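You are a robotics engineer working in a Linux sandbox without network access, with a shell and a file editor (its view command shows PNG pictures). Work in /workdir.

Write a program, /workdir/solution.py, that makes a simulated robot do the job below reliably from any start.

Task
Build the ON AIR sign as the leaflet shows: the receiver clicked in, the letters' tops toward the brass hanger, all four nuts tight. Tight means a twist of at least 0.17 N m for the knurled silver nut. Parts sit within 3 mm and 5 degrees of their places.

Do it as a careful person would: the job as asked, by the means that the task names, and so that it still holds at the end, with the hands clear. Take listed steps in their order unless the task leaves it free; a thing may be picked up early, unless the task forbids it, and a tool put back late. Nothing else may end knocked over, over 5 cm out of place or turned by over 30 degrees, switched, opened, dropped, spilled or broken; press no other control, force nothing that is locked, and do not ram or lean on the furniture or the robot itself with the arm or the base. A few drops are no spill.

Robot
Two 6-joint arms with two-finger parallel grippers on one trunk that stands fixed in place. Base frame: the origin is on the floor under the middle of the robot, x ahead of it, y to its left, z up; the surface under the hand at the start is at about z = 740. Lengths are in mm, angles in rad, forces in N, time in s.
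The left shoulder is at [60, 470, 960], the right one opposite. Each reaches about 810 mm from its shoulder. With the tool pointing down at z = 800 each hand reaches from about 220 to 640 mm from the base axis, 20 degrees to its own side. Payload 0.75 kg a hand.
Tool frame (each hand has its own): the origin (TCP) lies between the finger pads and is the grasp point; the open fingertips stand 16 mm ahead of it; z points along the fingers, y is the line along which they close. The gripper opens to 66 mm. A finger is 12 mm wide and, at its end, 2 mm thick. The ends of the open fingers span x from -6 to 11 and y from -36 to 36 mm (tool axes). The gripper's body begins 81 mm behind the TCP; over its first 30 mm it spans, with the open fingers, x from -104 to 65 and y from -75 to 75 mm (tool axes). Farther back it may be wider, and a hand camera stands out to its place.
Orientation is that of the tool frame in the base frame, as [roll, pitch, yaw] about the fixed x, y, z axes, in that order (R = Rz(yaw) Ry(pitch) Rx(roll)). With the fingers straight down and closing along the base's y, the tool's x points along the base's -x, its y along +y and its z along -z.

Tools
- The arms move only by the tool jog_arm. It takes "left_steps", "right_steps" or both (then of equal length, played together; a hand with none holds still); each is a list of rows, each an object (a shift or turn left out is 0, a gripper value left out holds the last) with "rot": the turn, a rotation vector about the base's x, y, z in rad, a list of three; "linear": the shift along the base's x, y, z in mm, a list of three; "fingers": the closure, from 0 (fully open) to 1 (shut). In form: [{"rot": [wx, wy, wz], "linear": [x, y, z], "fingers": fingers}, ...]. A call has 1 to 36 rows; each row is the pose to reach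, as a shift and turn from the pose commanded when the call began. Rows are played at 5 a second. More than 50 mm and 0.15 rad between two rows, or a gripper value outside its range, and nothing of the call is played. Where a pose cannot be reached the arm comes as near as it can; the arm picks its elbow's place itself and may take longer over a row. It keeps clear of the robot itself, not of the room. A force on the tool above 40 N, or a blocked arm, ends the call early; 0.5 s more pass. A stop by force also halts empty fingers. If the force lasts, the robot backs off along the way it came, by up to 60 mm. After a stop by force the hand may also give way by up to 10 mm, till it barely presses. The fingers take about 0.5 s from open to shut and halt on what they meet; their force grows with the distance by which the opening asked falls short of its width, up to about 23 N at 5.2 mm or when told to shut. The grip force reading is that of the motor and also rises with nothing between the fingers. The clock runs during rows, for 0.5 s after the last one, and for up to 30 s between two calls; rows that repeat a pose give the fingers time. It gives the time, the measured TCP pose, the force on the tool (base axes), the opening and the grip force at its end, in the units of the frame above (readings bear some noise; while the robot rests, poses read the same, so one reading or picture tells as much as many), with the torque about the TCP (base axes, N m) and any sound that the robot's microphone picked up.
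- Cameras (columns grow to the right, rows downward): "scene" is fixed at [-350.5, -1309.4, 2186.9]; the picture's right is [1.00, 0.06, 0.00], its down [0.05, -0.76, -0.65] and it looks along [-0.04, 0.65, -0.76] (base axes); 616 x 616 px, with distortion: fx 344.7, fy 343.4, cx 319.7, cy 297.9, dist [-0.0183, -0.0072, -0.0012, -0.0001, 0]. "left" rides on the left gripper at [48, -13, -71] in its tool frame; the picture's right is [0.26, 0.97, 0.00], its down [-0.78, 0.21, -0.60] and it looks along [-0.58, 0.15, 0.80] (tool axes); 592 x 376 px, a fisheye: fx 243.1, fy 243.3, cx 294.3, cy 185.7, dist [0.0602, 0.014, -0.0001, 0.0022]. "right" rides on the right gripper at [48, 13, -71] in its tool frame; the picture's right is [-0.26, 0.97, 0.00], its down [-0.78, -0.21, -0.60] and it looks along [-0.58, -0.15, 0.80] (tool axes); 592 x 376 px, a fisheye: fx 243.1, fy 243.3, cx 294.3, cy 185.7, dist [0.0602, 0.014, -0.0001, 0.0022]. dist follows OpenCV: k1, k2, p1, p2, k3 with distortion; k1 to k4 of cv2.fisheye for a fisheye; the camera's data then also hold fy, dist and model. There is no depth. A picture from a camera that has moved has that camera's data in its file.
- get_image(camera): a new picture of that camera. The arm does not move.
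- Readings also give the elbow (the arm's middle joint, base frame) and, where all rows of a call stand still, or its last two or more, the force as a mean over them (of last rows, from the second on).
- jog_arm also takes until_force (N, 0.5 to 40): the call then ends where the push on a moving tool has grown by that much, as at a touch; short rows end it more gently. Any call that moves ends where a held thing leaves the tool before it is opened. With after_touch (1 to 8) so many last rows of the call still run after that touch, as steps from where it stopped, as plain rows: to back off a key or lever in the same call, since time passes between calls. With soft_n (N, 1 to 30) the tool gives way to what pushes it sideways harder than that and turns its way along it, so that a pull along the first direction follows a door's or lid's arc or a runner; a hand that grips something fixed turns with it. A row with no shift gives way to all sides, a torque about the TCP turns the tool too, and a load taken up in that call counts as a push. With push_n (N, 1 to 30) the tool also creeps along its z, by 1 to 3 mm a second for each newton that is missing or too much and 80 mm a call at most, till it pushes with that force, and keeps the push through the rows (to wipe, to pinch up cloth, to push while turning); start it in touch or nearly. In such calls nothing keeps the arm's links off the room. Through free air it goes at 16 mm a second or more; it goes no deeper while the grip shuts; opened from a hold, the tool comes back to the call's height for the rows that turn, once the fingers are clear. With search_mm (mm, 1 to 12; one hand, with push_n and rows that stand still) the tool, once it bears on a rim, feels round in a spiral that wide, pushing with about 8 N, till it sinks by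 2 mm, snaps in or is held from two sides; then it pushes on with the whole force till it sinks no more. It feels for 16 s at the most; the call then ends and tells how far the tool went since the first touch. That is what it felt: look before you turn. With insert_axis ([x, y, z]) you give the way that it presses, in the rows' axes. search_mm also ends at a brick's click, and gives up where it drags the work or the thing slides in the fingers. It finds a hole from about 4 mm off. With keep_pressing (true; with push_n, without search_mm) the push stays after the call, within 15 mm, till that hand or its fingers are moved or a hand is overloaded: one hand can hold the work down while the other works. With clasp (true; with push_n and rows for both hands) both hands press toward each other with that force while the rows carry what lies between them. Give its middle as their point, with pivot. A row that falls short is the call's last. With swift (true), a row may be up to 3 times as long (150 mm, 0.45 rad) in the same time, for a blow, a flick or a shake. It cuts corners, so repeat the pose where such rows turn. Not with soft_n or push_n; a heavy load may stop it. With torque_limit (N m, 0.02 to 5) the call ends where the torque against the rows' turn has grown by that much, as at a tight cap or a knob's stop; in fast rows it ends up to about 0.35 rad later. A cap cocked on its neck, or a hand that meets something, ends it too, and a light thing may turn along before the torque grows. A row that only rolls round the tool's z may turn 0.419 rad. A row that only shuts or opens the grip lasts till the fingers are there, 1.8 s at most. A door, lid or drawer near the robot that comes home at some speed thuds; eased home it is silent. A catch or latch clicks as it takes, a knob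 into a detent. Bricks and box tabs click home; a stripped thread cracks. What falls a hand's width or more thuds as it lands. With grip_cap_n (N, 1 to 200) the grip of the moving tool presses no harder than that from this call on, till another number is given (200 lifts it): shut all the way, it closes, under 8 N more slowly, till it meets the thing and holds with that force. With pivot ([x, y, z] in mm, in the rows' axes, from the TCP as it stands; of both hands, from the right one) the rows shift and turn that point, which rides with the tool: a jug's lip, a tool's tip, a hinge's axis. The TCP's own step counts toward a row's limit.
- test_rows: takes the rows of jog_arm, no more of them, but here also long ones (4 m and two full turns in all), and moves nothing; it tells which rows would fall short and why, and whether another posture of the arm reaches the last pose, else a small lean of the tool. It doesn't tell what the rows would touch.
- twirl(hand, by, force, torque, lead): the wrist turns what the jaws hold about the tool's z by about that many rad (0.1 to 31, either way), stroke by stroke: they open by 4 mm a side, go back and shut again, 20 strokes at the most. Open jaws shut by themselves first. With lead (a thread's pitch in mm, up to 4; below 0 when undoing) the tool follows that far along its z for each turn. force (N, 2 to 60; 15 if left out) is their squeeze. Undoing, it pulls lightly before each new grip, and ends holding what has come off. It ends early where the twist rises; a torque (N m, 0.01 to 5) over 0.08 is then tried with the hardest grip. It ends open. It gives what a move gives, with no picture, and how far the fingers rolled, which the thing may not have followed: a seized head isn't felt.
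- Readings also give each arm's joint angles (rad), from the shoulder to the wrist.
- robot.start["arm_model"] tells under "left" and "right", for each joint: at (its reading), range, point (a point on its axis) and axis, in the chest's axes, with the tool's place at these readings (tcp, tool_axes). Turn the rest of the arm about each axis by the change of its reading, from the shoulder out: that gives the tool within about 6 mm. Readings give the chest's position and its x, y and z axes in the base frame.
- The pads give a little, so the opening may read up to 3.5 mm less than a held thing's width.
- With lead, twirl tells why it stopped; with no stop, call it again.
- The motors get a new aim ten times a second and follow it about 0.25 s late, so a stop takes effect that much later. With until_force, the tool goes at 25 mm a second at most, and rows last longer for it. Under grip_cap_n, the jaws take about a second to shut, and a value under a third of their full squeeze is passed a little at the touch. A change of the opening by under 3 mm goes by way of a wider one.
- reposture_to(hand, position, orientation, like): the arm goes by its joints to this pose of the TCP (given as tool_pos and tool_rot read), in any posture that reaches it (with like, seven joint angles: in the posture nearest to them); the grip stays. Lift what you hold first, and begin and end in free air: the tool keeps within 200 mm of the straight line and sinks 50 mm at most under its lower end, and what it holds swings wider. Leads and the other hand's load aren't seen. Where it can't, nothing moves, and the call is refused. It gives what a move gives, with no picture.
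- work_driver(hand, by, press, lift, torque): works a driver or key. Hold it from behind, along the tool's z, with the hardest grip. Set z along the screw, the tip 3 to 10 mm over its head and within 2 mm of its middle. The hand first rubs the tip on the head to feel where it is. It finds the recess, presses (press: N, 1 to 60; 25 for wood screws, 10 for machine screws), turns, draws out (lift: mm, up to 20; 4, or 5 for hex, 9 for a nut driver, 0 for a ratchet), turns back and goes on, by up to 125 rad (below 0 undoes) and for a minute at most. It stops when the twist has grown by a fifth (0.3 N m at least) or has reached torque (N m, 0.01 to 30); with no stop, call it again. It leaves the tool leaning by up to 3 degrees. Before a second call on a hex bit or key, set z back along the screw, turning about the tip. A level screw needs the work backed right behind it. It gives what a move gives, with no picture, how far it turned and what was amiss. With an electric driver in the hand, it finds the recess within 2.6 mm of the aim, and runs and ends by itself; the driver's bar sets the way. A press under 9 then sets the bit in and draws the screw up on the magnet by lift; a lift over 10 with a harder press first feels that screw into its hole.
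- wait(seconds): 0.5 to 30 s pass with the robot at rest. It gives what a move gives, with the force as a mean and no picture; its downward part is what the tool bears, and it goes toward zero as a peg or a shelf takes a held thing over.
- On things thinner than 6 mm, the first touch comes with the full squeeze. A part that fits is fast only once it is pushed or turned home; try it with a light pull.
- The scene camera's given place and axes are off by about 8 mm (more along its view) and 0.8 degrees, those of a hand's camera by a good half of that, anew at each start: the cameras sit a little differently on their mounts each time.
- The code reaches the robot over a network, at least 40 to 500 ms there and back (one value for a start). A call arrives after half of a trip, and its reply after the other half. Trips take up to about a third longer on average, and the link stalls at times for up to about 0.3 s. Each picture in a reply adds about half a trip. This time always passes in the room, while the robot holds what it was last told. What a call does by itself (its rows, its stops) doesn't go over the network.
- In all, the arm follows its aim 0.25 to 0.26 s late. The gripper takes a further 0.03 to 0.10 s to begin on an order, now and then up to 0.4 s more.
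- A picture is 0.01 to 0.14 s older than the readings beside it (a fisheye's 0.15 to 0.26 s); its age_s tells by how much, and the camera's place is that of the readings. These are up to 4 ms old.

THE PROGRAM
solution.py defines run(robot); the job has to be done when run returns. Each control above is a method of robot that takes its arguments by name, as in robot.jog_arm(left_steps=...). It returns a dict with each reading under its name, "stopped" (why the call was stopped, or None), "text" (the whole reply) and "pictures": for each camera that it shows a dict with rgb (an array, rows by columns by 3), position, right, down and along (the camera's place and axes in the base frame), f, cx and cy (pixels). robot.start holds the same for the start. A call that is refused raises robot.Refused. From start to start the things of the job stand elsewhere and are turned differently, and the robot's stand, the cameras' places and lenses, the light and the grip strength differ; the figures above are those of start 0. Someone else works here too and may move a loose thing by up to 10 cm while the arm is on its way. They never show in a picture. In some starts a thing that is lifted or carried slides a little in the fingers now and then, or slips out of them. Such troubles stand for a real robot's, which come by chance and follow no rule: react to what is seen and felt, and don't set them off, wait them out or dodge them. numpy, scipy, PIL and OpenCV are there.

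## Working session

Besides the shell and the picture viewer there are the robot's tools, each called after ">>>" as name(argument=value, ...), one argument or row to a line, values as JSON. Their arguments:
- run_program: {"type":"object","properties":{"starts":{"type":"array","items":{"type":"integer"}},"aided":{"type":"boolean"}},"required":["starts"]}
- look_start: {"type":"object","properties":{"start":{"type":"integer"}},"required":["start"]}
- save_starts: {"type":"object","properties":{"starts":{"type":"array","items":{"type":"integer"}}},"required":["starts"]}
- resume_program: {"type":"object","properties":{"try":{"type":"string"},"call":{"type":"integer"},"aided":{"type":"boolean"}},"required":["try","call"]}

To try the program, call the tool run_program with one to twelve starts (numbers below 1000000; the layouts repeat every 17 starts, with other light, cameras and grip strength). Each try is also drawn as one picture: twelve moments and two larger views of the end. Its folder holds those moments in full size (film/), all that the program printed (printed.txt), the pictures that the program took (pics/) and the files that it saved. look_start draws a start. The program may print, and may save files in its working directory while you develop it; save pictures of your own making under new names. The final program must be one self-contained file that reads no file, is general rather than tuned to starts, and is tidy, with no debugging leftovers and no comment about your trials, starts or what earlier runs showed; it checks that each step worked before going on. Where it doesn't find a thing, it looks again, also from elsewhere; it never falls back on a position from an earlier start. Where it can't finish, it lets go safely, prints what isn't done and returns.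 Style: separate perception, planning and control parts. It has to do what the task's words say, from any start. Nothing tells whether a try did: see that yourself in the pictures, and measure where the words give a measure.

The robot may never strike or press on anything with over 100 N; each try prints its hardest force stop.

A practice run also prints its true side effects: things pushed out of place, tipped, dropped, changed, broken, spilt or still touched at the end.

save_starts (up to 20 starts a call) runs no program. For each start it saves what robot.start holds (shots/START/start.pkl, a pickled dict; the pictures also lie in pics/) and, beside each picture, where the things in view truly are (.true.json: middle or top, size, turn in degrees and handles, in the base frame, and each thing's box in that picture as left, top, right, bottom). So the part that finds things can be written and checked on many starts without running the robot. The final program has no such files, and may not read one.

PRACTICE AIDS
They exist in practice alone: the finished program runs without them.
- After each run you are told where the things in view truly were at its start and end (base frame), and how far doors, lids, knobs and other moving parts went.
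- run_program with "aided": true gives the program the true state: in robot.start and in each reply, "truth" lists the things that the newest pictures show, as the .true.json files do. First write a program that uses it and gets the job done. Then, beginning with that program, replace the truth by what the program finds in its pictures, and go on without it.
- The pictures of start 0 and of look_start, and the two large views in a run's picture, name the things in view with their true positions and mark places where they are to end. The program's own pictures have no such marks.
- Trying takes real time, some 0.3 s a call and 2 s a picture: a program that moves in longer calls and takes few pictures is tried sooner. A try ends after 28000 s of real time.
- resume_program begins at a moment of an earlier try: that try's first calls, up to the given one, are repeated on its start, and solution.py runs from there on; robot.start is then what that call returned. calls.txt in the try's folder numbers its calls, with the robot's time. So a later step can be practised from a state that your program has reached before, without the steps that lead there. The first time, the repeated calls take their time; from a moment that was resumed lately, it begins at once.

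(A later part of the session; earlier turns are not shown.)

>>> run_program(
  starts=[306,311,313,317,318,308,309,310,314,316,319,322],
  aided=true,
)

```text
start 306: the program ran to its end; ended at 777 s after 392 calls; force stops 3, the hardest at 40 N; side effects: none; picture: runs/017_start306/film.png
truly, at the start (base frame, mm): studded back board middle [473.0, -115.0, 774.0], turned -91.0 degrees; gold frame middle [495.0, 190.0, 757.0], turned -90.0 degrees; lettered clear plate middle [492.0, -442.0, 759.0], turned 72.0 degrees; long silver spacer middle [314.0, 126.0, 752.0], turned -136.0 degrees; short black spacer middle [292.0, 72.0, 747.0], turned -123.0 degrees; long silver spacer middle [347.0, -156.0, 752.0], turned 145.0 degrees; short black spacer middle [349.0, -264.0, 747.0], turned -14.0 degrees; long silver spacer middle [241.0, 162.0, 752.0], turned -100.0 degrees; short black spacer middle [444.0, 48.0, 747.0], turned -152.0 degrees; long silver spacer middle [354.0, -330.0, 752.0], turned -100.0 degrees; short black spacer middle [272.0, -436.0, 747.0], turned -129.0 degrees; white receiver middle [325.0, -97.0, 748.0], turned -106.0 degrees; knurled silver nut middle [318.0, 170.0, 747.0], turned -9.0 degrees; knurled silver nut middle [279.0, -328.0, 747.0], turned 93.0 degrees; knurled silver nut middle [606.0, 32.0, 747.0], turned 114.0 degrees; knurled silver nut middle [250.0, -200.0, 747.0], turned 160.0 degrees
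truly, at the end (base frame, mm): studded back board middle [336.0, -1.0, 774.0], turned -92.0 degrees; gold frame middle [495.0, 190.0, 757.0], turned -90.0 degrees; lettered clear plate middle [492.0, -442.0, 759.0], turned 72.0 degrees; long silver spacer middle [314.0, 126.0, 752.0], turned -136.0 degrees; long silver spacer middle [310.0, -220.0, 752.0], turned 146.0 degrees; short black spacer middle [349.0, -264.0, 747.0], turned -14.0 degrees; long silver spacer middle [354.0, -330.0, 752.0], turned -100.0 degrees; short black spacer middle [272.0, -436.0, 747.0], turned -129.0 degrees; white receiver middle [308.0, 38.0, 766.0], turned -91.0 degrees; knurled silver nut middle [279.0, -328.0, 747.0], turned 93.0 degrees; knurled silver nut middle [606.0, 32.0, 747.0], turned 114.0 degrees; knurled silver nut middle [250.0, -200.0, 747.0], turned 160.0 degrees; shipping label middle [458.0, 555.0, 815.0], turned -90.0 degrees; label feeder middle [496.0, 555.0, 777.0], turned -90.0 degrees; teal mailer right inner wall middle [365.0, 706.0, 741.0], turned to 0.0 degrees (shut 90.0, open 0.0); teal mailer right wall top middle [365.0, 740.0, 741.0], turned to 0.0 degrees (shut 90.0, open 0.0)
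truly, parts that move: teal mailer right inner wall turns from 90 (shut) to 0 (open) degrees: 0 at the start, 0 to 0 on the way, 0 at the end; teal mailer right wall top turns from 90 (shut) to 0 (open) degrees: 0 at the start, 0 to 0 on the way, 0 at the end; teal mailer right outer wall turns from 90 (shut) to 0 (open) degrees: -0 at the start, -0 to -0 on the way, -0 at the end; teal mailer right back ear turns from 90 (shut) to 0 (open) degrees: 0 at the start, 0 to 0 on the way, 0 at the end; teal mailer right front ear turns from 90 (shut) to 0 (open) degrees: -0 at the start, -0 to -0 on the way, -0 at the end
Setback: the receiver was no longer in its place
Setback: the receiver did not click
Setback: the right arm stopped in row 1 (right hand): the force on the tool passed its limit at 40 N
Setback: the receiver did not click
Setback: the receiver did not click
Setback: the receiver did not click
Setback: the receiver did not click
Setback: the receiver did not click
Setback: the receiver did not click
Setback: the receiver did not click
Setback: the receiver did not click
Setback: the receiver did not click
Setback: the receiver did not click
Setback: the receiver did not click
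Setback: the left arm stopped in row 1 (left hand): the force on the tool passed its limit at 40 N
Setback: the receiver did not click
Setback: the left arm stopped in row 1 (left hand): the force on the tool passed its limit at 40 N
Setback: the receiver did not click
Not done: receiver, long silver spacer, long silver spacer, long silver spacer, long silver spacer, gold frame, short black spacer, short black spacer, short black spacer, short black spacer, lettered plate, knurled nut, knurled nut, knurled nut, knurled nut

start 311: the program ran to its end; ended at 1650 s after 863 calls; force stops 0; side effects: none; picture: runs/017_start311/film.png
truly, at the start (base frame, mm): studded back board middle [475.0, 46.0, 774.0], turned -98.0 degrees; gold frame middle [545.0, 340.0, 757.0], turned -90.0 degrees; lettered clear plate middle [525.0, -291.0, 759.0], turned -170.0 degrees; long silver spacer middle [603.0, 203.0, 752.0], turned -5.0 degrees; short black spacer middle [439.0, 223.0, 747.0], turned 152.0 degrees; long silver spacer middle [373.0, -359.0, 752.0], turned -99.0 degrees; short black spacer middle [398.0, -239.0, 747.0], turned -121.0 degrees; long silver spacer middle [333.0, 25.0, 752.0], turned -166.0 degrees; short black spacer middle [414.0, 281.0, 747.0], turned 75.0 degrees; long silver spacer middle [313.0, -216.0, 752.0], turned 166.0 degrees; short black spacer middle [294.0, 75.0, 747.0], turned 1.0 degrees; white receiver middle [315.0, -86.0, 748.0], turned 119.0 degrees; knurled silver nut middle [396.0, 374.0, 747.0], turned 139.0 degrees; knurled silver nut middle [371.0, -139.0, 747.0], turned -172.0 degrees; knurled silver nut middle [305.0, 376.0, 747.0], turned -123.0 degrees; knurled silver nut middle [378.0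, -312.0, 747.0], turned -85.0 degrees
truly, at the end (base frame, mm): studded back board middle [367.0, -3.0, 774.0], turned -96.0 degrees; gold frame middle [354.0, -2.0, 781.0], turned -96.0 degrees; lettered clear plate middle [355.0, -3.0, 806.0], turned -96.0 degrees; short black spacer middle [422.0, 75.0, 791.0], turned 178.0 degrees; long silver spacer middle [406.0, -91.0, 766.0], turned -134.0 degrees; short black spacer middle [406.0, -91.0, 791.0], turned -112.0 degrees; short black spacer middle [305.0, 87.0, 791.0], turned -80.0 degrees; long silver spacer middle [288.0, -79.0, 766.0], turned -65.0 degrees; short black spacer middle [288.0, -79.0, 791.0], turned 101.0 degrees; white receiver middle [337.0, 0.0, 763.0], turned 84.0 degrees; knurled silver nut middle [304.0, 87.0, 809.0], turned 20.0 degrees; knurled silver nut middle [422.0, 76.0, 809.0], turned -154.0 degrees; knurled silver nut middle [288.0, -80.0, 809.0], turned 32.0 degrees; shipping label middle [508.0, 705.0, 815.0], turned -90.0 degrees; label feeder middle [546.0, 705.0, 777.0], turned -90.0 degrees
The sign is built.

start 313: the program ran to its end; ended at 1628 s after 903 calls; force stops 0; side effects: none; picture: runs/017_start313/film.png
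truly, at the start (base frame, mm): studded back board middle [477.0, 198.0, 774.0], turned 179.0 degrees; gold frame middle [545.0, 440.0, 757.0], turned -90.0 degrees; lettered clear plate middle [542.0, -149.0, 762.0], turned 113.0 degrees; long silver spacer middle [298.0, 271.0, 752.0], turned 107.0 degrees; short black spacer middle [425.0, 355.0, 747.0], turned -119.0 degrees; long silver spacer middle [333.0, -45.0, 752.0], turned 173.0 degrees; short black spacer middle [341.0, -121.0, 747.0], turned -167.0 degrees; long silver spacer middle [431.0, 414.0, 752.0], turned -31.0 degrees; short black spacer middle [629.0, 300.0, 747.0], turned 161.0 degrees; long silver spacer middle [299.0, -104.0, 752.0], turned 173.0 degrees; short black spacer middle [464.0, -199.0, 747.0], turned 41.0 degrees; white receiver middle [314.0, 466.0, 748.0], turned 116.0 degrees; knurled silver nut middle [642.0, 167.0, 747.0], turned 115.0 degrees; knurled silver nut middle [401.0, 47.0, 747.0], turned 29.0 degrees; knurled silver nut middle [343.0, 101.0, 747.0], turned 73.0 degrees; knurled silver nut middle [405.0, -122.0, 747.0], turned -180.0 degrees
truly, at the end (base frame, mm): studded back board middle [336.0, 15.0, 774.0], turned 89.0 degrees; gold frame middle [348.0, 15.0, 781.0], turned -91.0 degrees; lettered clear plate middle [348.0, 14.0, 806.0], turned 89.0 degrees; short black spacer middle [290.0, 99.0, 791.0], turned 72.0 degrees; long silver spacer middle [288.0, -67.0, 766.0], turned -52.0 degrees; short black spacer middle [288.0, -68.0, 791.0], turned -113.0 degrees; short black spacer middle [407.0, -69.0, 791.0], turned 10.0 degrees; white receiver middle [366.0, 15.0, 763.0], turned 89.0 degrees; knurled silver nut middle [408.0, 98.0, 809.0], turned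 178.0 degrees; knurled silver nut middle [288.0, -68.0, 809.0], turned 63.0 degrees; knurled silver nut middle [290.0, 100.0, 809.0], turned -14.0 degrees; knurled silver nut middle [406.0, -70.0, 809.0], turned 131.0 degrees
Setback: the long silver spacer was no longer in its place
The sign is built.

start 317: the program ran to its end; ended at 1637 s after 889 calls; force stops 0; side effects: none; picture: runs/017_start317/film.png
truly, at the start (base frame, mm): studded back board middle [451.0, -49.0, 774.0], turned -90.0 degrees; gold frame middle [495.0, 190.0, 757.0], turned -90.0 degrees; lettered clear plate middle [485.0, -386.0, 762.0], turned 135.0 degrees; long silver spacer middle [290.0, -168.0, 752.0], turned -79.0 degrees; short black spacer middle [571.0, -61.0, 747.0], turned -105.0 degrees; long silver spacer middle [246.0, -38.0, 752.0], turned 140.0 degrees; short black spacer middle [320.0, -349.0, 747.0], turned 66.0 degrees; long silver spacer middle [357.0, 233.0, 752.0], turned 49.0 degrees; short black spacer middle [291.0, 276.0, 747.0], turned 108.0 degrees; short black spacer middle [297.0, 41.0, 747.0], turned 78.0 degrees; white receiver middle [300.0, -128.0, 748.0], turned -4.0 degrees; knurled silver nut middle [339.0, 123.0, 747.0], turned -137.0 degrees; knurled silver nut middle [301.0, -276.0, 747.0], turned 61.0 degrees; knurled silver nut middle [303.0, -38.0, 747.0], turned 40.0 degrees; knurled silver nut middle [478.0, -188.0, 747.0], turned 78.0 degrees
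truly, at the end (base frame, mm): studded back board middle [327.0, -21.0, 774.0], turned -93.0 degrees; gold frame middle [316.0, -20.0, 781.0], turned -93.0 degrees; lettered clear plate middle [316.0, -20.0, 806.0], turned -93.0 degrees; long silver spacer middle [252.0, -100.0, 766.0], turned 52.0 degrees; short black spacer middle [369.0, -107.0, 791.0], turned -139.0 degrees; short black spacer middle [252.0, -100.0, 791.0], turned -160.0 degrees; long silver spacer middle [369.0, -107.0, 766.0], turned -76.0 degrees; short black spacer middle [261.0, 67.0, 791.0], turned -84.0 degrees; white receiver middle [297.0, -19.0, 763.0], turned -94.0 degrees; knurled silver nut middle [379.0, 60.0, 809.0], turned -139.0 degrees; knurled silver nut middle [369.0, -108.0, 809.0], turned 67.0 degrees; knurled silver nut middle [261.0, 67.0, 809.0], turned -49.0 degrees; knurled silver nut middle [251.0, -101.0, 809.0], turned -180.0 degrees; shipping label middle [458.0, 555.0, 815.0], turned -90.0 degrees; label feeder middle [496.0, 555.0, 777.0], turned -90.0 degrees; teal mailer right inner wall middle [365.0, 706.0, 741.0], turned to 0.0 degrees (shut 90.0, open 0.0)
truly, parts that move: teal mailer right inner wall turns from 90 (shut) to 0 (open) degrees: 0 at the start, 0 to 0 on the way, 0 at the end; teal mailer right wall top turns from 90 (shut) to 0 (open) degrees: 0 at the start, 0 to 0 on the way, 0 at the end; teal mailer right outer wall turns from 90 (shut) to 0 (open) degrees: -0 at the start, -0 to -0 on the way, -0 at the end; teal mailer right front ear turns from 90 (shut) to 0 (open) degrees: -0 at the start, -0 to -0 on the way, -0 at the end
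Setback: the right arm stopped in row 10 (right hand): the held thing left the tool
The sign is built.

start 318: the program ran to its end; ended at 1807 s after 943 calls; force stops 0; side effects: none; picture: runs/017_start318/film.png
truly, at the start (base frame, mm): studded back board middle [495.0, 25.0, 774.0], turned -179.0 degrees; gold frame middle [545.0, 290.0, 757.0], turned -90.0 degrees; lettered clear plate middle [527.0, -372.0, 757.0], turned -165.0 degrees; long silver spacer middle [446.0, -150.0, 752.0], turned 55.0 degrees; short black spacer middle [294.0, 216.0, 747.0], turned -4.0 degrees; long silver spacer middle [548.0, -123.0, 752.0], turned 121.0 degrees; short black spacer middle [330.0, -55.0, 747.0], turned 15.0 degrees; long silver spacer middle [641.0, 110.0, 752.0], turned 23.0 degrees; short black spacer middle [429.0, 348.0, 747.0], turned -112.0 degrees; long silver spacer middle [363.0, 59.0, 752.0], turned -104.0 degrees; short black spacer middle [363.0, -215.0, 747.0], turned 97.0 degrees; white receiver middle [344.0, 2.0, 748.0], turned -101.0 degrees; knurled silver nut middle [386.0, 180.0, 747.0], turned 108.0 degrees; knurled silver nut middle [610.0, -256.0, 747.0], turned 169.0 degrees; knurled silver nut middle [379.0, 332.0, 747.0], turned 6.0 degrees; knurled silver nut middle [328.0, -133.0, 747.0], turned -122.0 degrees
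truly, at the end (base frame, mm): studded back board middle [380.0, -4.0, 774.0], turned -96.0 degrees; gold frame middle [369.0, -4.0, 781.0], turned -96.0 degrees; lettered clear plate middle [369.0, -3.0, 806.0], turned -96.0 degrees; long silver spacer middle [301.0, -79.0, 766.0], turned -178.0 degrees; short black spacer middle [436.0, 74.0, 791.0], turned 49.0 degrees; short black spacer middle [301.0, -80.0, 791.0], turned 114.0 degrees; short black spacer middle [318.0, 86.0, 791.0], turned 66.0 degrees; long silver spacer middle [319.0, 87.0, 766.0], turned 84.0 degrees; white receiver middle [350.0, -1.0, 763.0], turned -96.0 degrees; knurled silver nut middle [435.0, 75.0, 809.0], turned -53.0 degrees; knurled silver nut middle [318.0, 87.0, 809.0], turned -115.0 degrees; knurled silver nut middle [301.0, -80.0, 809.0], turned -94.0 degrees; shipping label middle [508.0, 655.0, 815.0], turned -90.0 degrees; label feeder middle [546.0, 655.0, 777.0], turned -90.0 degrees
truly, parts that move: teal mailer right inner wall turns from 90 (shut) to 0 (open) degrees: 0 at the start, 0 to 0 on the way, 0 at the end
The sign is built.

start 308: the program ran to its end; ended at 1579 s after 787 calls; force stops 0; side effects: none; picture: runs/017_start308/film.png
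truly, at the start (base frame, mm): studded back board middle [437.0, -80.0, 774.0], turned -90.0 degrees; gold frame middle [495.0, 190.0, 757.0], turned -90.0 degrees; lettered clear plate middle [552.0, -422.0, 761.0], turned -79.0 degrees; long silver spacer middle [371.0, 177.0, 752.0], turned 90.0 degrees; short black spacer middle [319.0, 44.0, 747.0], turned 80.0 degrees; long silver spacer middle [291.0, -361.0, 752.0], turned -55.0 degrees; short black spacer middle [263.0, -205.0, 747.0], turned 146.0 degrees; long silver spacer middle [358.0, 137.0, 752.0], turned -130.0 degrees; short black spacer middle [278.0, -63.0, 747.0], turned -19.0 degrees; long silver spacer middle [560.0, -166.0, 752.0], turned -126.0 degrees; short black spacer middle [275.0, -424.0, 747.0], turned 93.0 degrees; white receiver middle [354.0, -300.0, 748.0], turned 41.0 degrees; knurled silver nut middle [286.0, 208.0, 747.0], turned -170.0 degrees; knurled silver nut middle [488.0, -247.0, 747.0], turned 88.0 degrees; knurled silver nut middle [369.0, 84.0, 747.0], turned 22.0 degrees; knurled silver nut middle [308.0, -129.0, 747.0], turned -50.0 degrees
truly, at the end (base frame, mm): studded back board middle [338.0, -42.0, 774.0], turned -94.0 degrees; gold frame middle [327.0, -42.0, 781.0], turned -94.0 degrees; lettered clear plate middle [327.0, -41.0, 806.0], turned -94.0 degrees; long silver spacer middle [261.0, -121.0, 766.0], turned 92.0 degrees; short black spacer middle [379.0, -130.0, 791.0], turned 66.0 degrees; short black spacer middle [273.0, 47.0, 791.0], turned -127.0 degrees; long silver spacer middle [379.0, -130.0, 766.0], turned 81.0 degrees; short black spacer middle [262.0, -121.0, 791.0], turned -107.0 degrees; white receiver middle [308.0, -40.0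, 763.0], turned 86.0 degrees; knurled silver nut middle [273.0, 47.0, 809.0], turned 118.0 degrees; knurled silver nut middle [379.0, -129.0, 809.0], turned 82.0 degrees; knurled silver nut middle [391.0, 38.0, 809.0], turned 23.0 degrees; knurled silver nut middle [261.0, -121.0, 809.0], turned -28.0 degrees; label feeder middle [496.0, 555.0, 777.0], turned -90.0 degrees; teal mailer right inner wall middle [365.0, 706.0, 741.0], turned to 0.0 degrees (shut 90.0, open 0.0); teal mailer right outer wall middle [365.0, 775.0, 741.0], turned to -0.0 degrees (shut 90.0, open 0.0)
truly, parts that move: teal mailer right inner wall turns from 90 (shut) to 0 (open) degrees: 0 at the start, 0 to 0 on the way, 0 at the end; teal mailer right wall top turns from 90 (shut) to 0 (open) degrees: 0 at the start, 0 to 0 on the way, 0 at the end; teal mailer right outer wall turns from 90 (shut) to 0 (open) degrees: -0 at the start, -0 to -0 on the way, -0 at the end; teal mailer right back ear turns from 90 (shut) to 0 (open) degrees: 0 at the start, 0 to 0 on the way, 0 at the end; teal mailer right front ear turns from 90 (shut) to 0 (open) degrees: -0 at the start, -0 to -0 on the way, -0 at the end
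Setback: the short black spacer was no longer in its place
The sign is built.

start 309: the program ran to its end; ended at 1650 s after 883 calls; force stops 0; side effects: none; picture: runs/017_start309/film.png
truly, at the start (base frame, mm): studded back board middle [457.0, 32.0, 774.0], turned 85.0 degrees; gold frame middle [495.0, 290.0, 757.0], turned -90.0 degrees; lettered clear plate middle [460.0, -316.0, 762.0], turned 33.0 degrees; long silver spacer middle [590.0, 113.0, 752.0], turned 57.0 degrees; short black spacer middle [437.0, 433.0, 747.0], turned -90.0 degrees; long silver spacer middle [600.0, -53.0, 752.0], turned 79.0 degrees; short black spacer middle [292.0, -209.0, 747.0], turned 111.0 degrees; long silver spacer middle [296.0, 287.0, 752.0], turned -16.0 degrees; short black spacer middle [325.0, 32.0, 747.0], turned 73.0 degrees; long silver spacer middle [499.0, -114.0, 752.0], turned 116.0 degrees; short black spacer middle [236.0, -122.0, 747.0], turned 19.0 degrees; white receiver middle [347.0, 211.0, 748.0], turned -40.0 degrees; knurled silver nut middle [271.0, 239.0, 747.0], turned 46.0 degrees; knurled silver nut middle [583.0, 25.0, 747.0], turned 175.0 degrees; knurled silver nut middle [302.0, 152.0, 747.0], turned 54.0 degrees; knurled silver nut middle [301.0, -295.0, 747.0], turned 124.0 degrees
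truly, at the end (base frame, mm): studded back board middle [296.0, -3.0, 774.0], turned 87.0 degrees; gold frame middle [309.0, -4.0, 781.0], turned -93.0 degrees; lettered clear plate middle [308.0, -4.0, 806.0], turned 87.0 degrees; long silver spacer middle [363.0, -90.0, 766.0], turned -10.0 degrees; short black spacer middle [254.0, 82.0, 791.0], turned 105.0 degrees; short black spacer middle [246.0, -85.0, 791.0], turned -116.0 degrees; short black spacer middle [372.0, 77.0, 791.0], turned 139.0 degrees; long silver spacer middle [245.0, -85.0, 766.0], turned -97.0 degrees; short black spacer middle [364.0, -91.0, 791.0], turned 75.0 degrees; white receiver middle [326.0, -5.0, 763.0], turned -93.0 degrees; knurled silver nut middle [253.0, 83.0, 809.0], turned -44.0 degrees; knurled silver nut middle [363.0, -90.0, 809.0], turned -103.0 degrees; knurled silver nut middle [371.0, 77.0, 809.0], turned 56.0 degrees; knurled silver nut middle [245.0, -85.0, 809.0], turned -110.0 degrees; shipping label middle [458.0, 655.0, 815.0], turned -90.0 degrees; label feeder middle [496.0, 655.0, 777.0], turned -90.0 degrees
truly, parts that move: teal mailer right inner wall turns from 90 (shut) to 0 (open) degrees: 0 at the start, 0 to 0 on the way, 0 at the end
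The sign is built.

start 310: the program ran to its end; ended at 1649 s after 892 calls; force stops 0; side effects: none; picture: runs/017_start310/film.png
truly, at the start (base frame, mm): studded back board middle [543.0, 20.0, 774.0], turned -5.0 degrees; gold frame middle [545.0, 340.0, 757.0], turned -90.0 degrees; lettered clear plate middle [428.0, -187.0, 759.0], turned -174.0 degrees; long silver spacer middle [359.0, 133.0, 752.0], turned 70.0 degrees; short black spacer middle [490.0, 176.0, 747.0], turned -93.0 degrees; long silver spacer middle [290.0, 6.0, 752.0], turned -11.0 degrees; short black spacer middle [419.0, -360.0, 747.0], turned 22.0 degrees; long silver spacer middle [358.0, 203.0, 752.0], turned 18.0 degrees; short black spacer middle [338.0, 310.0, 747.0], turned -11.0 degrees; long silver spacer middle [377.0, -350.0, 752.0], turned 134.0 degrees; short black spacer middle [288.0, -309.0, 747.0], turned 164.0 degrees; white receiver middle [352.0, 56.0, 748.0], turned 141.0 degrees; knurled silver nut middle [299.0, 167.0, 747.0], turned 9.0 degrees; knurled silver nut middle [350.0, 2.0, 747.0], turned -180.0 degrees; knurled silver nut middle [386.0, 360.0, 747.0], turned -67.0 degrees; knurled silver nut middle [347.0, -55.0, 747.0], turned -148.0 degrees
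truly, at the end (base frame, mm): studded back board middle [385.0, -9.0, 774.0], turned -95.0 degrees; gold frame middle [374.0, -9.0, 781.0], turned -95.0 degrees; lettered clear plate middle [375.0, -8.0, 806.0], turned -95.0 degrees; short black spacer middle [440.0, 69.0, 791.0], turned -77.0 degrees; long silver spacer middle [307.0, -86.0, 766.0], turned 90.0 degrees; short black spacer middle [307.0, -86.0, 791.0], turned -179.0 degrees; short black spacer middle [323.0, 80.0, 791.0], turned -166.0 degrees; white receiver middle [356.0, -7.0, 763.0], turned 85.0 degrees; knurled silver nut middle [440.0, 70.0, 809.0], turned 68.0 degrees; knurled silver nut middle [323.0, 81.0, 809.0], turned 174.0 degrees; knurled silver nut middle [307.0, -86.0, 809.0], turned -117.0 degrees; shipping label middle [508.0, 705.0, 815.0], turned -90.0 degrees; label feeder middle [546.0, 705.0, 777.0], turned -90.0 degrees
Setback: the short black spacer was no longer in its place
The sign is built.

start 314: the program ran to its end; ended at 2134 s after 1099 calls; force stops 0; side effects: none; picture: runs/017_start314/film.png
truly, at the start (base frame, mm): studded back board middle [535.0, -74.0, 774.0], turned -167.0 degrees; gold frame middle [545.0, 240.0, 757.0], turned -90.0 degrees; lettered clear plate middle [447.0, -309.0, 762.0], turned -98.0 degrees; long silver spacer middle [409.0, 279.0, 752.0], turned -150.0 degrees; short black spacer middle [381.0, -113.0, 747.0], turned -92.0 degrees; long silver spacer middle [341.0, -121.0, 752.0], turned -39.0 degrees; short black spacer middle [386.0, -29.0, 747.0], turned 46.0 degrees; long silver spacer middle [435.0, 118.0, 752.0], turned 148.0 degrees; short black spacer middle [555.0, 70.0, 747.0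], turned -178.0 degrees; long silver spacer middle [325.0, -360.0, 752.0], turned 9.0 degrees; short black spacer middle [408.0, -393.0, 747.0], turned 7.0 degrees; white receiver middle [626.0, 75.0, 748.0], turned -61.0 degrees; knurled silver nut middle [411.0, 375.0, 747.0], turned 85.0 degrees; knurled silver nut middle [296.0, -145.0, 747.0], turned -156.0 degrees; knurled silver nut middle [358.0, 174.0, 747.0], turned 164.0 degrees; knurled silver nut middle [320.0, -9.0, 747.0], turned 105.0 degrees
truly, at the end (base frame, mm): studded back board middle [377.0, 1.0, 774.0], turned -92.0 degrees; gold frame middle [545.0, 240.0, 757.0], turned -90.0 degrees; lettered clear plate middle [542.0, -326.0, 762.0], turned -89.0 degrees; short black spacer middle [330.0, -247.0, 747.0], turned -93.0 degrees; long silver spacer middle [279.0, -181.0, 749.0], turned 35.0 degrees; short black spacer middle [342.0, -174.0, 747.0], turned 46.0 degrees; long silver spacer middle [427.0, 84.0, 766.0], turned -173.0 degrees; short black spacer middle [419.0, 212.0, 747.0], turned -179.0 degrees; long silver spacer middle [304.0, -79.0, 766.0], turned 156.0 degrees; short black spacer middle [408.0, -393.0, 747.0], turned 7.0 degrees; white receiver middle [347.0, 2.0, 763.0], turned 89.0 degrees; knurled silver nut middle [411.0, 375.0, 747.0], turned 85.0 degrees; knurled silver nut middle [307.0, -203.0, 752.0], turned -158.0 degrees; knurled silver nut middle [358.0, 174.0, 747.0], turned 164.0 degrees; knurled silver nut middle [389.0, -454.0, 747.0], turned 45.0 degrees; shipping label middle [508.0, 605.0, 815.0], turned -90.0 degrees
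truly, parts that move: teal mailer right inner wall turns from 90 (shut) to 0 (open) degrees: 0 at the start, 0 to 0 on the way, 0 at the end; teal mailer right wall top turns from 90 (shut) to 0 (open) degrees: 0 at the start, 0 to 0 on the way, 0 at the end; teal mailer right outer wall turns from 90 (shut) to 0 (open) degrees: -0 at the start, -0 to -0 on the way, -0 at the end; teal mailer right front ear turns from 90 (shut) to 0 (open) degrees: -0 at the start, -0 to -0 on the way, -0 at the end
Setback: the knurled nut met something as it was put down
Setback: the long silver spacer met something as it was put down
Setback: the long silver spacer didn't stay where it was put
Setback: no long silver spacer was found
Setback: no long silver spacer was found
Setback: no long silver spacer was found
Setback: no long silver spacer was found
Setback: no long silver spacer was found
Setback: no long silver spacer was found
Setback: no long silver spacer was found
Setback: no long silver spacer was found
Setback: no long silver spacer was found
Setback: no long silver spacer was found
Setback: no long silver spacer was found
Setback: no long silver spacer was found
Setback: no long silver spacer was found
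Setback: no long silver spacer was found
Setback: no long silver spacer was found
Setback: no long silver spacer was found
Not done: long silver spacer, gold frame, short black spacer, short black spacer, short black spacer, short black spacer, lettered plate, knurled nut, knurled nut, knurled nut, knurled nut

start 316: the program ran to its end; ended at 2108 s after 917 calls; force stops 0; side effects: none; picture: runs/017_start316/film.png
truly, at the start (base frame, mm): studded back board middle [433.0, 74.0, 774.0], turned -84.0 degrees; gold frame middle [495.0, 340.0, 757.0], turned -90.0 degrees; lettered clear plate middle [412.0, -294.0, 760.0], turned -179.0 degrees; long silver spacer middle [261.0, 402.0, 752.0], turned -18.0 degrees; long silver spacer middle [291.0, -127.0, 752.0], turned 4.0 degrees; short black spacer middle [516.0, -73.0, 747.0], turned 56.0 degrees; long silver spacer middle [236.0, 248.0, 752.0], turned 109.0 degrees; short black spacer middle [388.0, 279.0, 747.0], turned -43.0 degrees; long silver spacer middle [561.0, 9.0, 752.0], turned 155.0 degrees; short black spacer middle [361.0, -280.0, 747.0], turned -69.0 degrees; white receiver middle [281.0, -41.0, 748.0], turned -26.0 degrees; knurled silver nut middle [331.0, 214.0, 747.0], turned 91.0 degrees; knurled silver nut middle [595.0, -54.0, 747.0], turned -137.0 degrees; knurled silver nut middle [295.0, 157.0, 747.0], turned 147.0 degrees; knurled silver nut middle [355.0, -181.0, 747.0], turned 176.0 degrees; studio sign leaflet middle [746.0, 129.0, 873.0], turned -85.0 degrees
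truly, at the end (base frame, mm): studded back board middle [335.0, 3.0, 774.0], turned -85.0 degrees; gold frame middle [323.0, 1.0, 781.0], turned -85.0 degrees; lettered clear plate middle [322.0, 2.0, 806.0], turned -85.0 degrees; short black spacer middle [389.0, -78.0, 791.0], turned 118.0 degrees; long silver spacer middle [271.0, -86.0, 766.0], turned 161.0 degrees; short black spacer middle [271.0, -87.0, 791.0], turned -16.0 degrees; short black spacer middle [257.0, 80.0, 791.0], turned 142.0 degrees; long silver spacer middle [389.0, -76.0, 766.0], turned -127.0 degrees; short black spacer middle [374.0, 90.0, 791.0], turned 70.0 degrees; white receiver middle [305.0, 0.0, 763.0], turned 95.0 degrees; knurled silver nut middle [257.0, 80.0, 809.0], turned 0.0 degrees; knurled silver nut middle [389.0, -77.0, 809.0], turned -19.0 degrees; knurled silver nut middle [374.0, 91.0, 809.0], turned -120.0 degrees; knurled silver nut middle [271.0, -87.0, 809.0], turned -122.0 degrees; shipping label middle [458.0, 705.0, 815.0], turned -90.0 degrees; label feeder middle [496.0, 705.0, 777.0], turned -90.0 degrees
Setback: the long silver spacer was no longer in its place
The sign is built.

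start 319: the program ran to its end; ended at 1635 s after 852 calls; force stops 0; side effects: none; picture: runs/017_start319/film.png
truly, at the start (base frame, mm): studded back board middle [428.0, -35.0, 774.0], turned -89.0 degrees; gold frame middle [495.0, 240.0, 757.0], turned -90.0 degrees; lettered clear plate middle [540.0, -390.0, 759.0], turned 172.0 degrees; long silver spacer middle [546.0, 35.0, 752.0], turned -107.0 degrees; short black spacer middle [266.0, -100.0, 747.0], turned -162.0 degrees; long silver spacer middle [285.0, -223.0, 752.0], turned -104.0 degrees; short black spacer middle [457.0, -169.0, 747.0], turned 14.0 degrees; long silver spacer middle [237.0, 224.0, 752.0], turned -74.0 degrees; short black spacer middle [260.0, 335.0, 747.0], turned -79.0 degrees; long silver spacer middle [359.0, -236.0, 752.0], turned 51.0 degrees; white receiver middle [328.0, 156.0, 748.0], turned 33.0 degrees; knurled silver nut middle [358.0, 256.0, 747.0], turned 15.0 degrees; knurled silver nut middle [298.0, -282.0, 747.0], turned 137.0 degrees; knurled silver nut middle [352.0, 321.0, 747.0], turned 105.0 degrees; knurled silver nut middle [303.0, -4.0, 747.0], turned -89.0 degrees; studio sign leaflet middle [724.0, -3.0, 873.0], turned -101.0 degrees
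truly, at the end (base frame, mm): studded back board middle [325.0, -8.0, 774.0], turned -92.0 degrees; gold frame middle [314.0, -7.0, 781.0], turned -92.0 degrees; lettered clear plate middle [314.0, -9.0, 806.0], turned -93.0 degrees; short black spacer middle [258.0, 78.0, 791.0], turned -74.0 degrees; long silver spacer middle [251.0, -90.0, 766.0], turned 30.0 degrees; short black spacer middle [252.0, -90.0, 791.0], turned 161.0 degrees; short black spacer middle [376.0, 74.0, 791.0], turned -78.0 degrees; long silver spacer middle [369.0, -95.0, 766.0], turned -3.0 degrees; short black spacer middle [370.0, -94.0, 791.0], turned 167.0 degrees; white receiver middle [295.0, -7.0, 763.0], turned -92.0 degrees; knurled silver nut middle [376.0, 74.0, 809.0], turned 65.0 degrees; knurled silver nut middle [251.0, -90.0, 809.0], turned -169.0 degrees; knurled silver nut middle [258.0, 78.0, 809.0], turned -8.0 degrees; knurled silver nut middle [369.0, -94.0, 809.0], turned -80.0 degrees; shipping label middle [458.0, 605.0, 815.0], turned -90.0 degrees; label feeder middle [496.0, 605.0, 777.0], turned -90.0 degrees
truly, parts that move: teal mailer right inner wall turns from 90 (shut) to 0 (open) degrees: 0 at the start, 0 to 0 on the way, 0 at the end; teal mailer right wall top turns from 90 (shut) to 0 (open) degrees: 0 at the start, 0 to 0 on the way, 0 at the end
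The sign is built.

start 322: the program ran to its end; ended at 2178 s after 989 calls; force stops 0; side effects: none; picture: runs/017_start322/film.png
truly, at the start (base frame, mm): studded back board middle [482.0, 72.0, 774.0], turned 89.0 degrees; gold frame middle [545.0, 290.0, 757.0], turned -90.0 degrees; lettered clear plate middle [453.0, -338.0, 759.0], turned 86.0 degrees; long silver spacer middle [374.0, 232.0, 752.0], turned 131.0 degrees; short black spacer middle [609.0, 149.0, 747.0], turned 39.0 degrees; long silver spacer middle [462.0, -69.0, 752.0], turned 163.0 degrees; short black spacer middle [679.0, -188.0, 747.0], turned 179.0 degrees; long silver spacer middle [346.0, -16.0, 752.0], turned 5.0 degrees; short black spacer middle [415.0, 228.0, 747.0], turned 9.0 degrees; long silver spacer middle [335.0, 40.0, 752.0], turned 54.0 degrees; short black spacer middle [332.0, -77.0, 747.0], turned -120.0 degrees; white receiver middle [331.0, 97.0, 748.0], turned -90.0 degrees; knurled silver nut middle [324.0, 234.0, 747.0], turned -44.0 degrees; knurled silver nut middle [295.0, -18.0, 747.0], turned -161.0 degrees; knurled silver nut middle [423.0, 363.0, 747.0], turned 135.0 degrees; knurled silver nut middle [326.0, -145.0, 747.0], turned 87.0 degrees
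truly, at the end (base frame, mm): studded back board middle [327.0, 3.0, 774.0], turned 89.0 degrees; gold frame middle [340.0, 3.0, 781.0], turned -91.0 degrees; lettered clear plate middle [339.0, 3.0, 806.0], turned 89.0 degrees; short black spacer middle [401.0, 85.0, 791.0], turned -79.0 degrees; long silver spacer middle [279.0, -80.0, 766.0], turned 130.0 degrees; short black spacer middle [282.0, 88.0, 791.0], turned -143.0 degrees; short black spacer middle [279.0, -79.0, 791.0], turned 13.0 degrees; white receiver middle [357.0, 3.0, 763.0], turned 90.0 degrees; knurled silver nut middle [282.0, 88.0, 809.0], turned -119.0 degrees; knurled silver nut middle [279.0, -80.0, 809.0], turned -135.0 degrees; knurled silver nut middle [400.0, 86.0, 809.0], turned -178.0 degrees; shipping label middle [508.0, 655.0, 815.0], turned -90.0 degrees; label feeder middle [546.0, 655.0, 777.0], turned -90.0 degrees
truly, parts that move: teal mailer right inner wall turns from 90 (shut) to 0 (open) degrees: 0 at the start, 0 to 0 on the way, 0 at the end
The sign is built.
```

```bash
cd /workdir; python3 t58.py $(ls runs | grep 017_) | cut -c1-150; grep -h " push " runs/017_*/trace.txt | awk '{printf "%s/%d ", $4, $6}'
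```

```text
308 3 r n 7 far 5 z 56-57 grip57/1 F! P0 turn+3 M0.16 open+0 final 66
308 0 r n 8 far 2 z 53-56 grip55/1 F! P1 turn+4 M0.23 open+0 final 176
308 2 l n 20 far 4 z 54-56 grip56/1 F! P0 turn+6 M0.08 open+0 final -148
308 1 l n 8 far 5 z 53-59 grip56/0 c58>54/2 F! P2 turn+3 M0.30 open+0 final 117
309 0 l n 8 far 2 z 55-57 grip55/0 F! P1 turn+3 M0.24 open+0 final -131
309 1 r n 7 far 2 z 56-58 grip57/1 F! P1 turn+6 M0.12 open+0 final 163
309 3 l n 8 far 4 z 55-57 grip55/0 F! P1 turn+10 M0.19 open+0 final -31
309 2 r n 20 far 6 z 55-58 grip56/1 F! P1 turn+3 M0.17 open+0 final 170
310 3 r n 7 far 2 z 56-57 grip56/0 F! P1 turn+12 M0.20 open+0 final -22
310 2 l n 20 far 3 z 55-57 grip56/1 F! P1 turn+15 M0.32 open+0 final -90
310 0 r n 8 far 2 z 56-58 grip56/0 F! P1 turn+9 M0.10 open+0 final -112
310 1 l n 7 far 7 z 55-58 grip56/1 F! P1 turn+12 M0.27 open+0 final 163
311 2 l n 20 far 2 z 56-58 grip57/0 F! P1 turn+5 M0.23 open+0 final 116
311 3 r n 7 far 4 z 55-57 grip57/0 F! P1 turn+8 M0.21 open+0 final 128
311 1 l n 8 far 3 z 54-58 grip56/0 c58>55/0 F! P1 turn+9 M0.27 open+0 final -58
311 0 r n 8 far 3 z 53-54 grip53/1 F! P0 turn+9 M0.23 open+0 final -136
313 0 l n 8 far 3 z 56-57 grip56/1 F! P1 turn+8 M0.19 open+0 final -103
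313 1 r n 7 far 2 z 55-57 grip56/2 F! P1 turn+8 M0.34 open+0 final -26
313 2 r n 20 far 3 z 55-58 grip56/0 F! P2 turn+13 M0.43 open+0 final 42
313 3 l n 7 far 2 z 54-58 grip57/0 c58>55/0 F! P0 turn+8 M0.23 open+0 final 89
316 3 r n 7 far 3 z 54-55 grip55/1 F! P0 turn+5 M0.46 open+0 final -37
316 2 l n 20 far 2 z 53-55 grip54/1 F! P1 turn+5 M0.16 open+0 final 85
316 1 l n 7 far 2 z 55-57 grip57/0 F! P0 turn+4 M0.42 open+0 final -35
316 0 r n 8 far 3 z 55-57 grip56/0 F! P0 turn+6 M0.12 open+0 final 66
317 3 r n 7 far 3 z 55-56 grip56/1 F! P0 turn+12 M0.38 open+0 final -87
317 2 l n 20 far 3 z 56-57 grip57/0 F! P0 turn+12 M0.33 open+0 final 44
317 0 r n 8 far 4 z 54-56 grip56/0 F! P1 turn+9 M0.40 open+0 final 160
317 1 l n 8 far 6 z 54-58 grip55/1 F! P3 turn+13 M0.33 open+0 final -46
318 2 l n 20 far 4 z 53-56 grip52/1 F! P1 turn+8 M0.20 open+0 final -19
318 3 r n 7 far 5 z 53-54 grip53/1 F! P1 turn+10 M0.27 open+0 final 1
318 1 l n 11 far 6 z 54-57 grip55/1 F! P1 turn+13 M0.33 open+0 final 42
318 0 r n 8 far 4 z 55-58 grip55/1 c58>55/2 F! P1 turn+5 M0.51 open+0 final -98
319 3 r n 7 far 3 z 52-56 grip52/1 c52>54/1 F! P0 turn+8 M0.23 open+0 final -77
319 2 l n 20 far 2 z 54-56 grip54/1 F! P1 turn+9 M0.52 open+0 final 85
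319 0 r n 8 far 2 z 53-55 grip53/1 F! P0 turn+5 M0.05 open+0 final 13
319 1 l n 7 far 3 z 55-59 grip57/2 F! P1 turn+7 M0.24 open+0 final 157
322 0 l n 9 far 3 z 55-56 grip56/0 F! P1 turn+1 M0.38 open+0 final 151
322 1 r n 7 far 3 z 54-55 grip54/1 F! P1 turn+2 M0.27 open+0 final 136
322 3 l n 7 far 3 z 54-56 grip55/0 F! P0 turn+6 M0.33 open+0 final 93
322 2 r n 20 far 5 z 54-58 grip55/1 F! P2 turn+0 M0.19 open+0 final -78
0.17/24 0.24/25 0.08/25 0.30/24 0.24/33 0.12/33 0.19/32 0.16/33 0.21/32 0.32/32 0.10/32 0.27/32 0.23/33 0.21/32 0.27/33 0.23/33 0.19/32 0.34/32 0.42/32 0.23/31 0.46/25 0.16/26 0.43/26 0.12/26 0.38/32 0.34/33 0.41/32 0.33/32 0.20/31 0.27/30 0.33/30 0.51/30 0.23/31 0.52/30 0.05/31 0.24/31 0.37/23 0.27/22 0.34/23 0.20/23 
```

```bash
cd /workdir; grep -v -E "nudge|moved" runs/017_start306/trace.txt | awk '$1>=100 && $1<=215' | cut -c1-250
```

```text
100 part receiver 60 1.00 [ 0.12  0.35 -1.38]
102 part receiver 60 1.00 [ 1.64 -0.94 -0.8 ]
104 part receiver 60 0.78 [ 0.18  0.5  -0.96]
105 grip receiver 23.10 24.00
107 held receiver 39 0.69 [ 3.57 -0.23  7.96] [-0.66 -0.23 -0.57] [ 0.   -0.   -0.57]
109 held receiver 38 0.97 [ 3.57 -0.07  8.07] [ 0.01  0.16 -0.1 ] [ 0.   -0.    0.73]
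111 put [-2.61  0.5  -1.86] 1.10 0.00
114 part receiver 60 1.00 [-0.22 -0.13 -1.92]
114 SLIDE right [314.   0. 754.] 0.00 31.20
116 board right 242 0.88 [-0.7   0.29  0.3 ] [0.18 0.09 0.07]
118 board right 178 0.79 [-2.06  1.61  0.36] [0.37 0.32 0.09]
121 board right 163 0.70 [ 0.4  -0.73  0.12] [-0.11 -0.03  0.06]
122 grip board 30.40 31.20
129 board right 241 0.73 [ 0.69 -0.49 -0.53] [-0.14 -0.57 -0.09]
129 STEP receiver [None] t 246.90
129 TAKE receiver right [ 333.27 -399.72] lean 0.00 cost 0.01
131 part receiver 60 1.00 [-0.64  0.13 -1.43]
133 part receiver 60 0.00 [0.98 6.46 0.  ]
133 SETBACK the receiver was no longer in its place t 254.40
137 board right 236 0.86 [1.83 0.19 0.18] [-0.06 -0.15 -0.44]
141 parts receiver(310,-464)0.9 long(348,-331)0.8 short(266,-436)0.7 short(344,-264)0.2 nut(243,-201)1.0 nut(312,170)1.0 long(235,162)1.0 long(308,126)1.0 nut(272,-329)0.8 nut(600,30)0.3 short(369,160)1.0 long(303,-219)1.0 short(274,207)1.0
141 STEP receiver [None] t 273.40
141 TAKE receiver right [ 310.47 -464.56] lean 0.00 cost 0.02
143 part receiver 60 1.00 [ 1.    0.05 -1.23]
145 part receiver 60 1.00 [ 0.57 -0.07 -1.68]
147 part receiver 60 0.98 [ 0.    0.3  -2.09]
148 grip receiver 23.10 24.00
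150 held receiver 39 0.87 [2.19 0.06 9.18] [ 0.03  0.06 -1.78] [0.   0.   0.06]
150 FIT receiver None right 526.21
152 held receiver 39 1.00 [ 2.24 -0.03  9.21] [-0.05 -0.1  -0.03] [-0.    0.   -0.04]
152 board right 82 0.87 [-0.45 -0.4   0.27] [ 0.29 -0.31 -0.27]
154 held receiver 38 1.00 [ 2.2  -0.09  9.29] [ 0.04 -0.06 -0.08] [-0.    0.    0.14]
154 board right 78 0.78 [-0.26  0.65  0.44] [0.21 0.54 0.28]
157 held receiver 38 0.97 [ 2.24 -0.07  9.23] [-0.03  0.02  0.06] [-0.    0.   -0.04]
157 board right 76 0.92 [-0.08 -0.23 -0.01] [ 0.14 -0.28 -0.29]
161 held receiver 38 0.97 [ 2.2  -0.08  9.28] [ 0.03 -0.01 -0.05] [-0.    0.    0.01]
161 board right 75 0.92 [-0.11 -0.35  0.01] [ 0.11 -0.28 -0.07]
165 held receiver 38 1.00 [ 2.19 -0.09  9.3 ] [ 0.01 -0.01 -0.02] [-0.    0.   -0.01]
165 board right 78 0.90 [-0.32  0.06  0.3 ] [ 0.14 -0.15  0.02]
168 aim receiver 3 h 4.9 [-2.1  -0.61 -0.  ] yaw 0.48
170 held receiver 39 0.95 [ 2.2  -0.08  9.26] [-0.02  0.01  0.04] [-0.    0.    0.08]
170 board right 87 0.76 [ 0.47 -0.05  0.06] [ 0.03 -0.18  0.  ]
170 depths [1.66] aside [-2.02 -0.09] F [-2.1, -6.4, 1.5]
171 jog right {'push_n': 9, 'search_mm': 3, 'insert_axis': [0, 0, -1]} [297.32   3.11 781.04] [2.5, 5.8, 9.6] 23.10 the right tool went since the first touch: [-1.3, -2.1, -3.3]
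172 held receiver 39 0.97 [ 2.64 -0.16  8.08] [-0.43 -0.08  1.19] [ 0.74 -5.17 -0.04]
172 board right 88 0.72 [-0.02 -0.17 -0.19] [ 0.04 -0.23  0.11]
172 depths [3.77] aside [-2.4   0.51] F [2.5, 5.8, 9.6]
173 jog right {'push_n': 14} [297.51   2.72 780.78] [-0.8, -1.9, 14.8] 23.10 
174 jog right {'push_n': 19} [297.79   3.12 780.68] [-1.1, -4.1, 19.6] 23.10 
174 SETBACK the receiver did not click t 339.60
175 jog right {} [297.39   0.18 771.54] [2.1, 3.1, 0.5] 38.10 stops so far: 1, the hardest at 40 N | stopped in row 1 (right hand): the force on the tool passed its limit at 40 N (the readings are from after the stop); the commanded pose is now the m
175 SETBACK the right arm stopped in row 1 (right hand): the force on the tool passed its limit at 40 N t 340.60
179 board right 162 0.78 [ 1.6  -0.25  0.25] [-0.06 -0.12  0.18]
179 STEP receiver [None] t 347.90
179 RETURN receiver None right
181 board right 120 0.92 [-1.38 -0.9   0.09] [-0.05 -0.02  0.12]
183 board right 53 0.96 [ 0.08 -0.02  0.12] [0.05 0.07 0.01]
185 board right 53 0.96 [-0.12  0.29  0.24] [ 0.01 -0.   -0.01]
187 jog right {'push_n': 14} [299.79   0.5  790.84] [-3.9, -7.5, 16.1] 0.00 stops so far: 1, the hardest at 40 N
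188 jog right {'push_n': 19} [299.93   2.11 791.08] [-6.2, -11.6, 19.3] 0.00 stops so far: 1, the hardest at 40 N
188 SETBACK the receiver did not click t 366.50
192 board right 162 0.80 [ 0.98  0.47 -0.11] [ 0.11 -0.08  0.02]
192 STEP receiver [None] t 377.20
192 RETURN receiver None right
194 board right 120 0.89 [-0.49 -0.2   0.23] [-0.1  -0.07  0.06]
196 board right 54 0.98 [-0.35  0.42  0.16] [ 0.14  0.07 -0.01]
200 board right 52 0.96 [-0.21 -0.25  0.23] [ 0.01  0.08 -0.01]
205 jog right {'push_n': 14} [297.49  -2.61 790.31] [-0.2, 0.1, 17.1] 0.00 stops so far: 1, the hardest at 40 N
206 jog right {'push_n': 19} [297.44  -0.79 790.44] [-5.5, -8.0, 20.1] 0.00 stops so far: 1, the hardest at 40 N
206 SETBACK the receiver did not click t 404.20
210 board right 156 0.84 [ 0.78  0.27 -0.11] [ 0.08 -0.04  0.02]
210 STEP receiver [None] t 415.00
210 RETURN receiver None right
212 board right 174 0.82 [-1.12  0.93  0.18] [0.29 0.37 0.01]
214 board right 64 0.98 [0.54 0.69 0.29] [ 0.19  0.1  -0.07]
```

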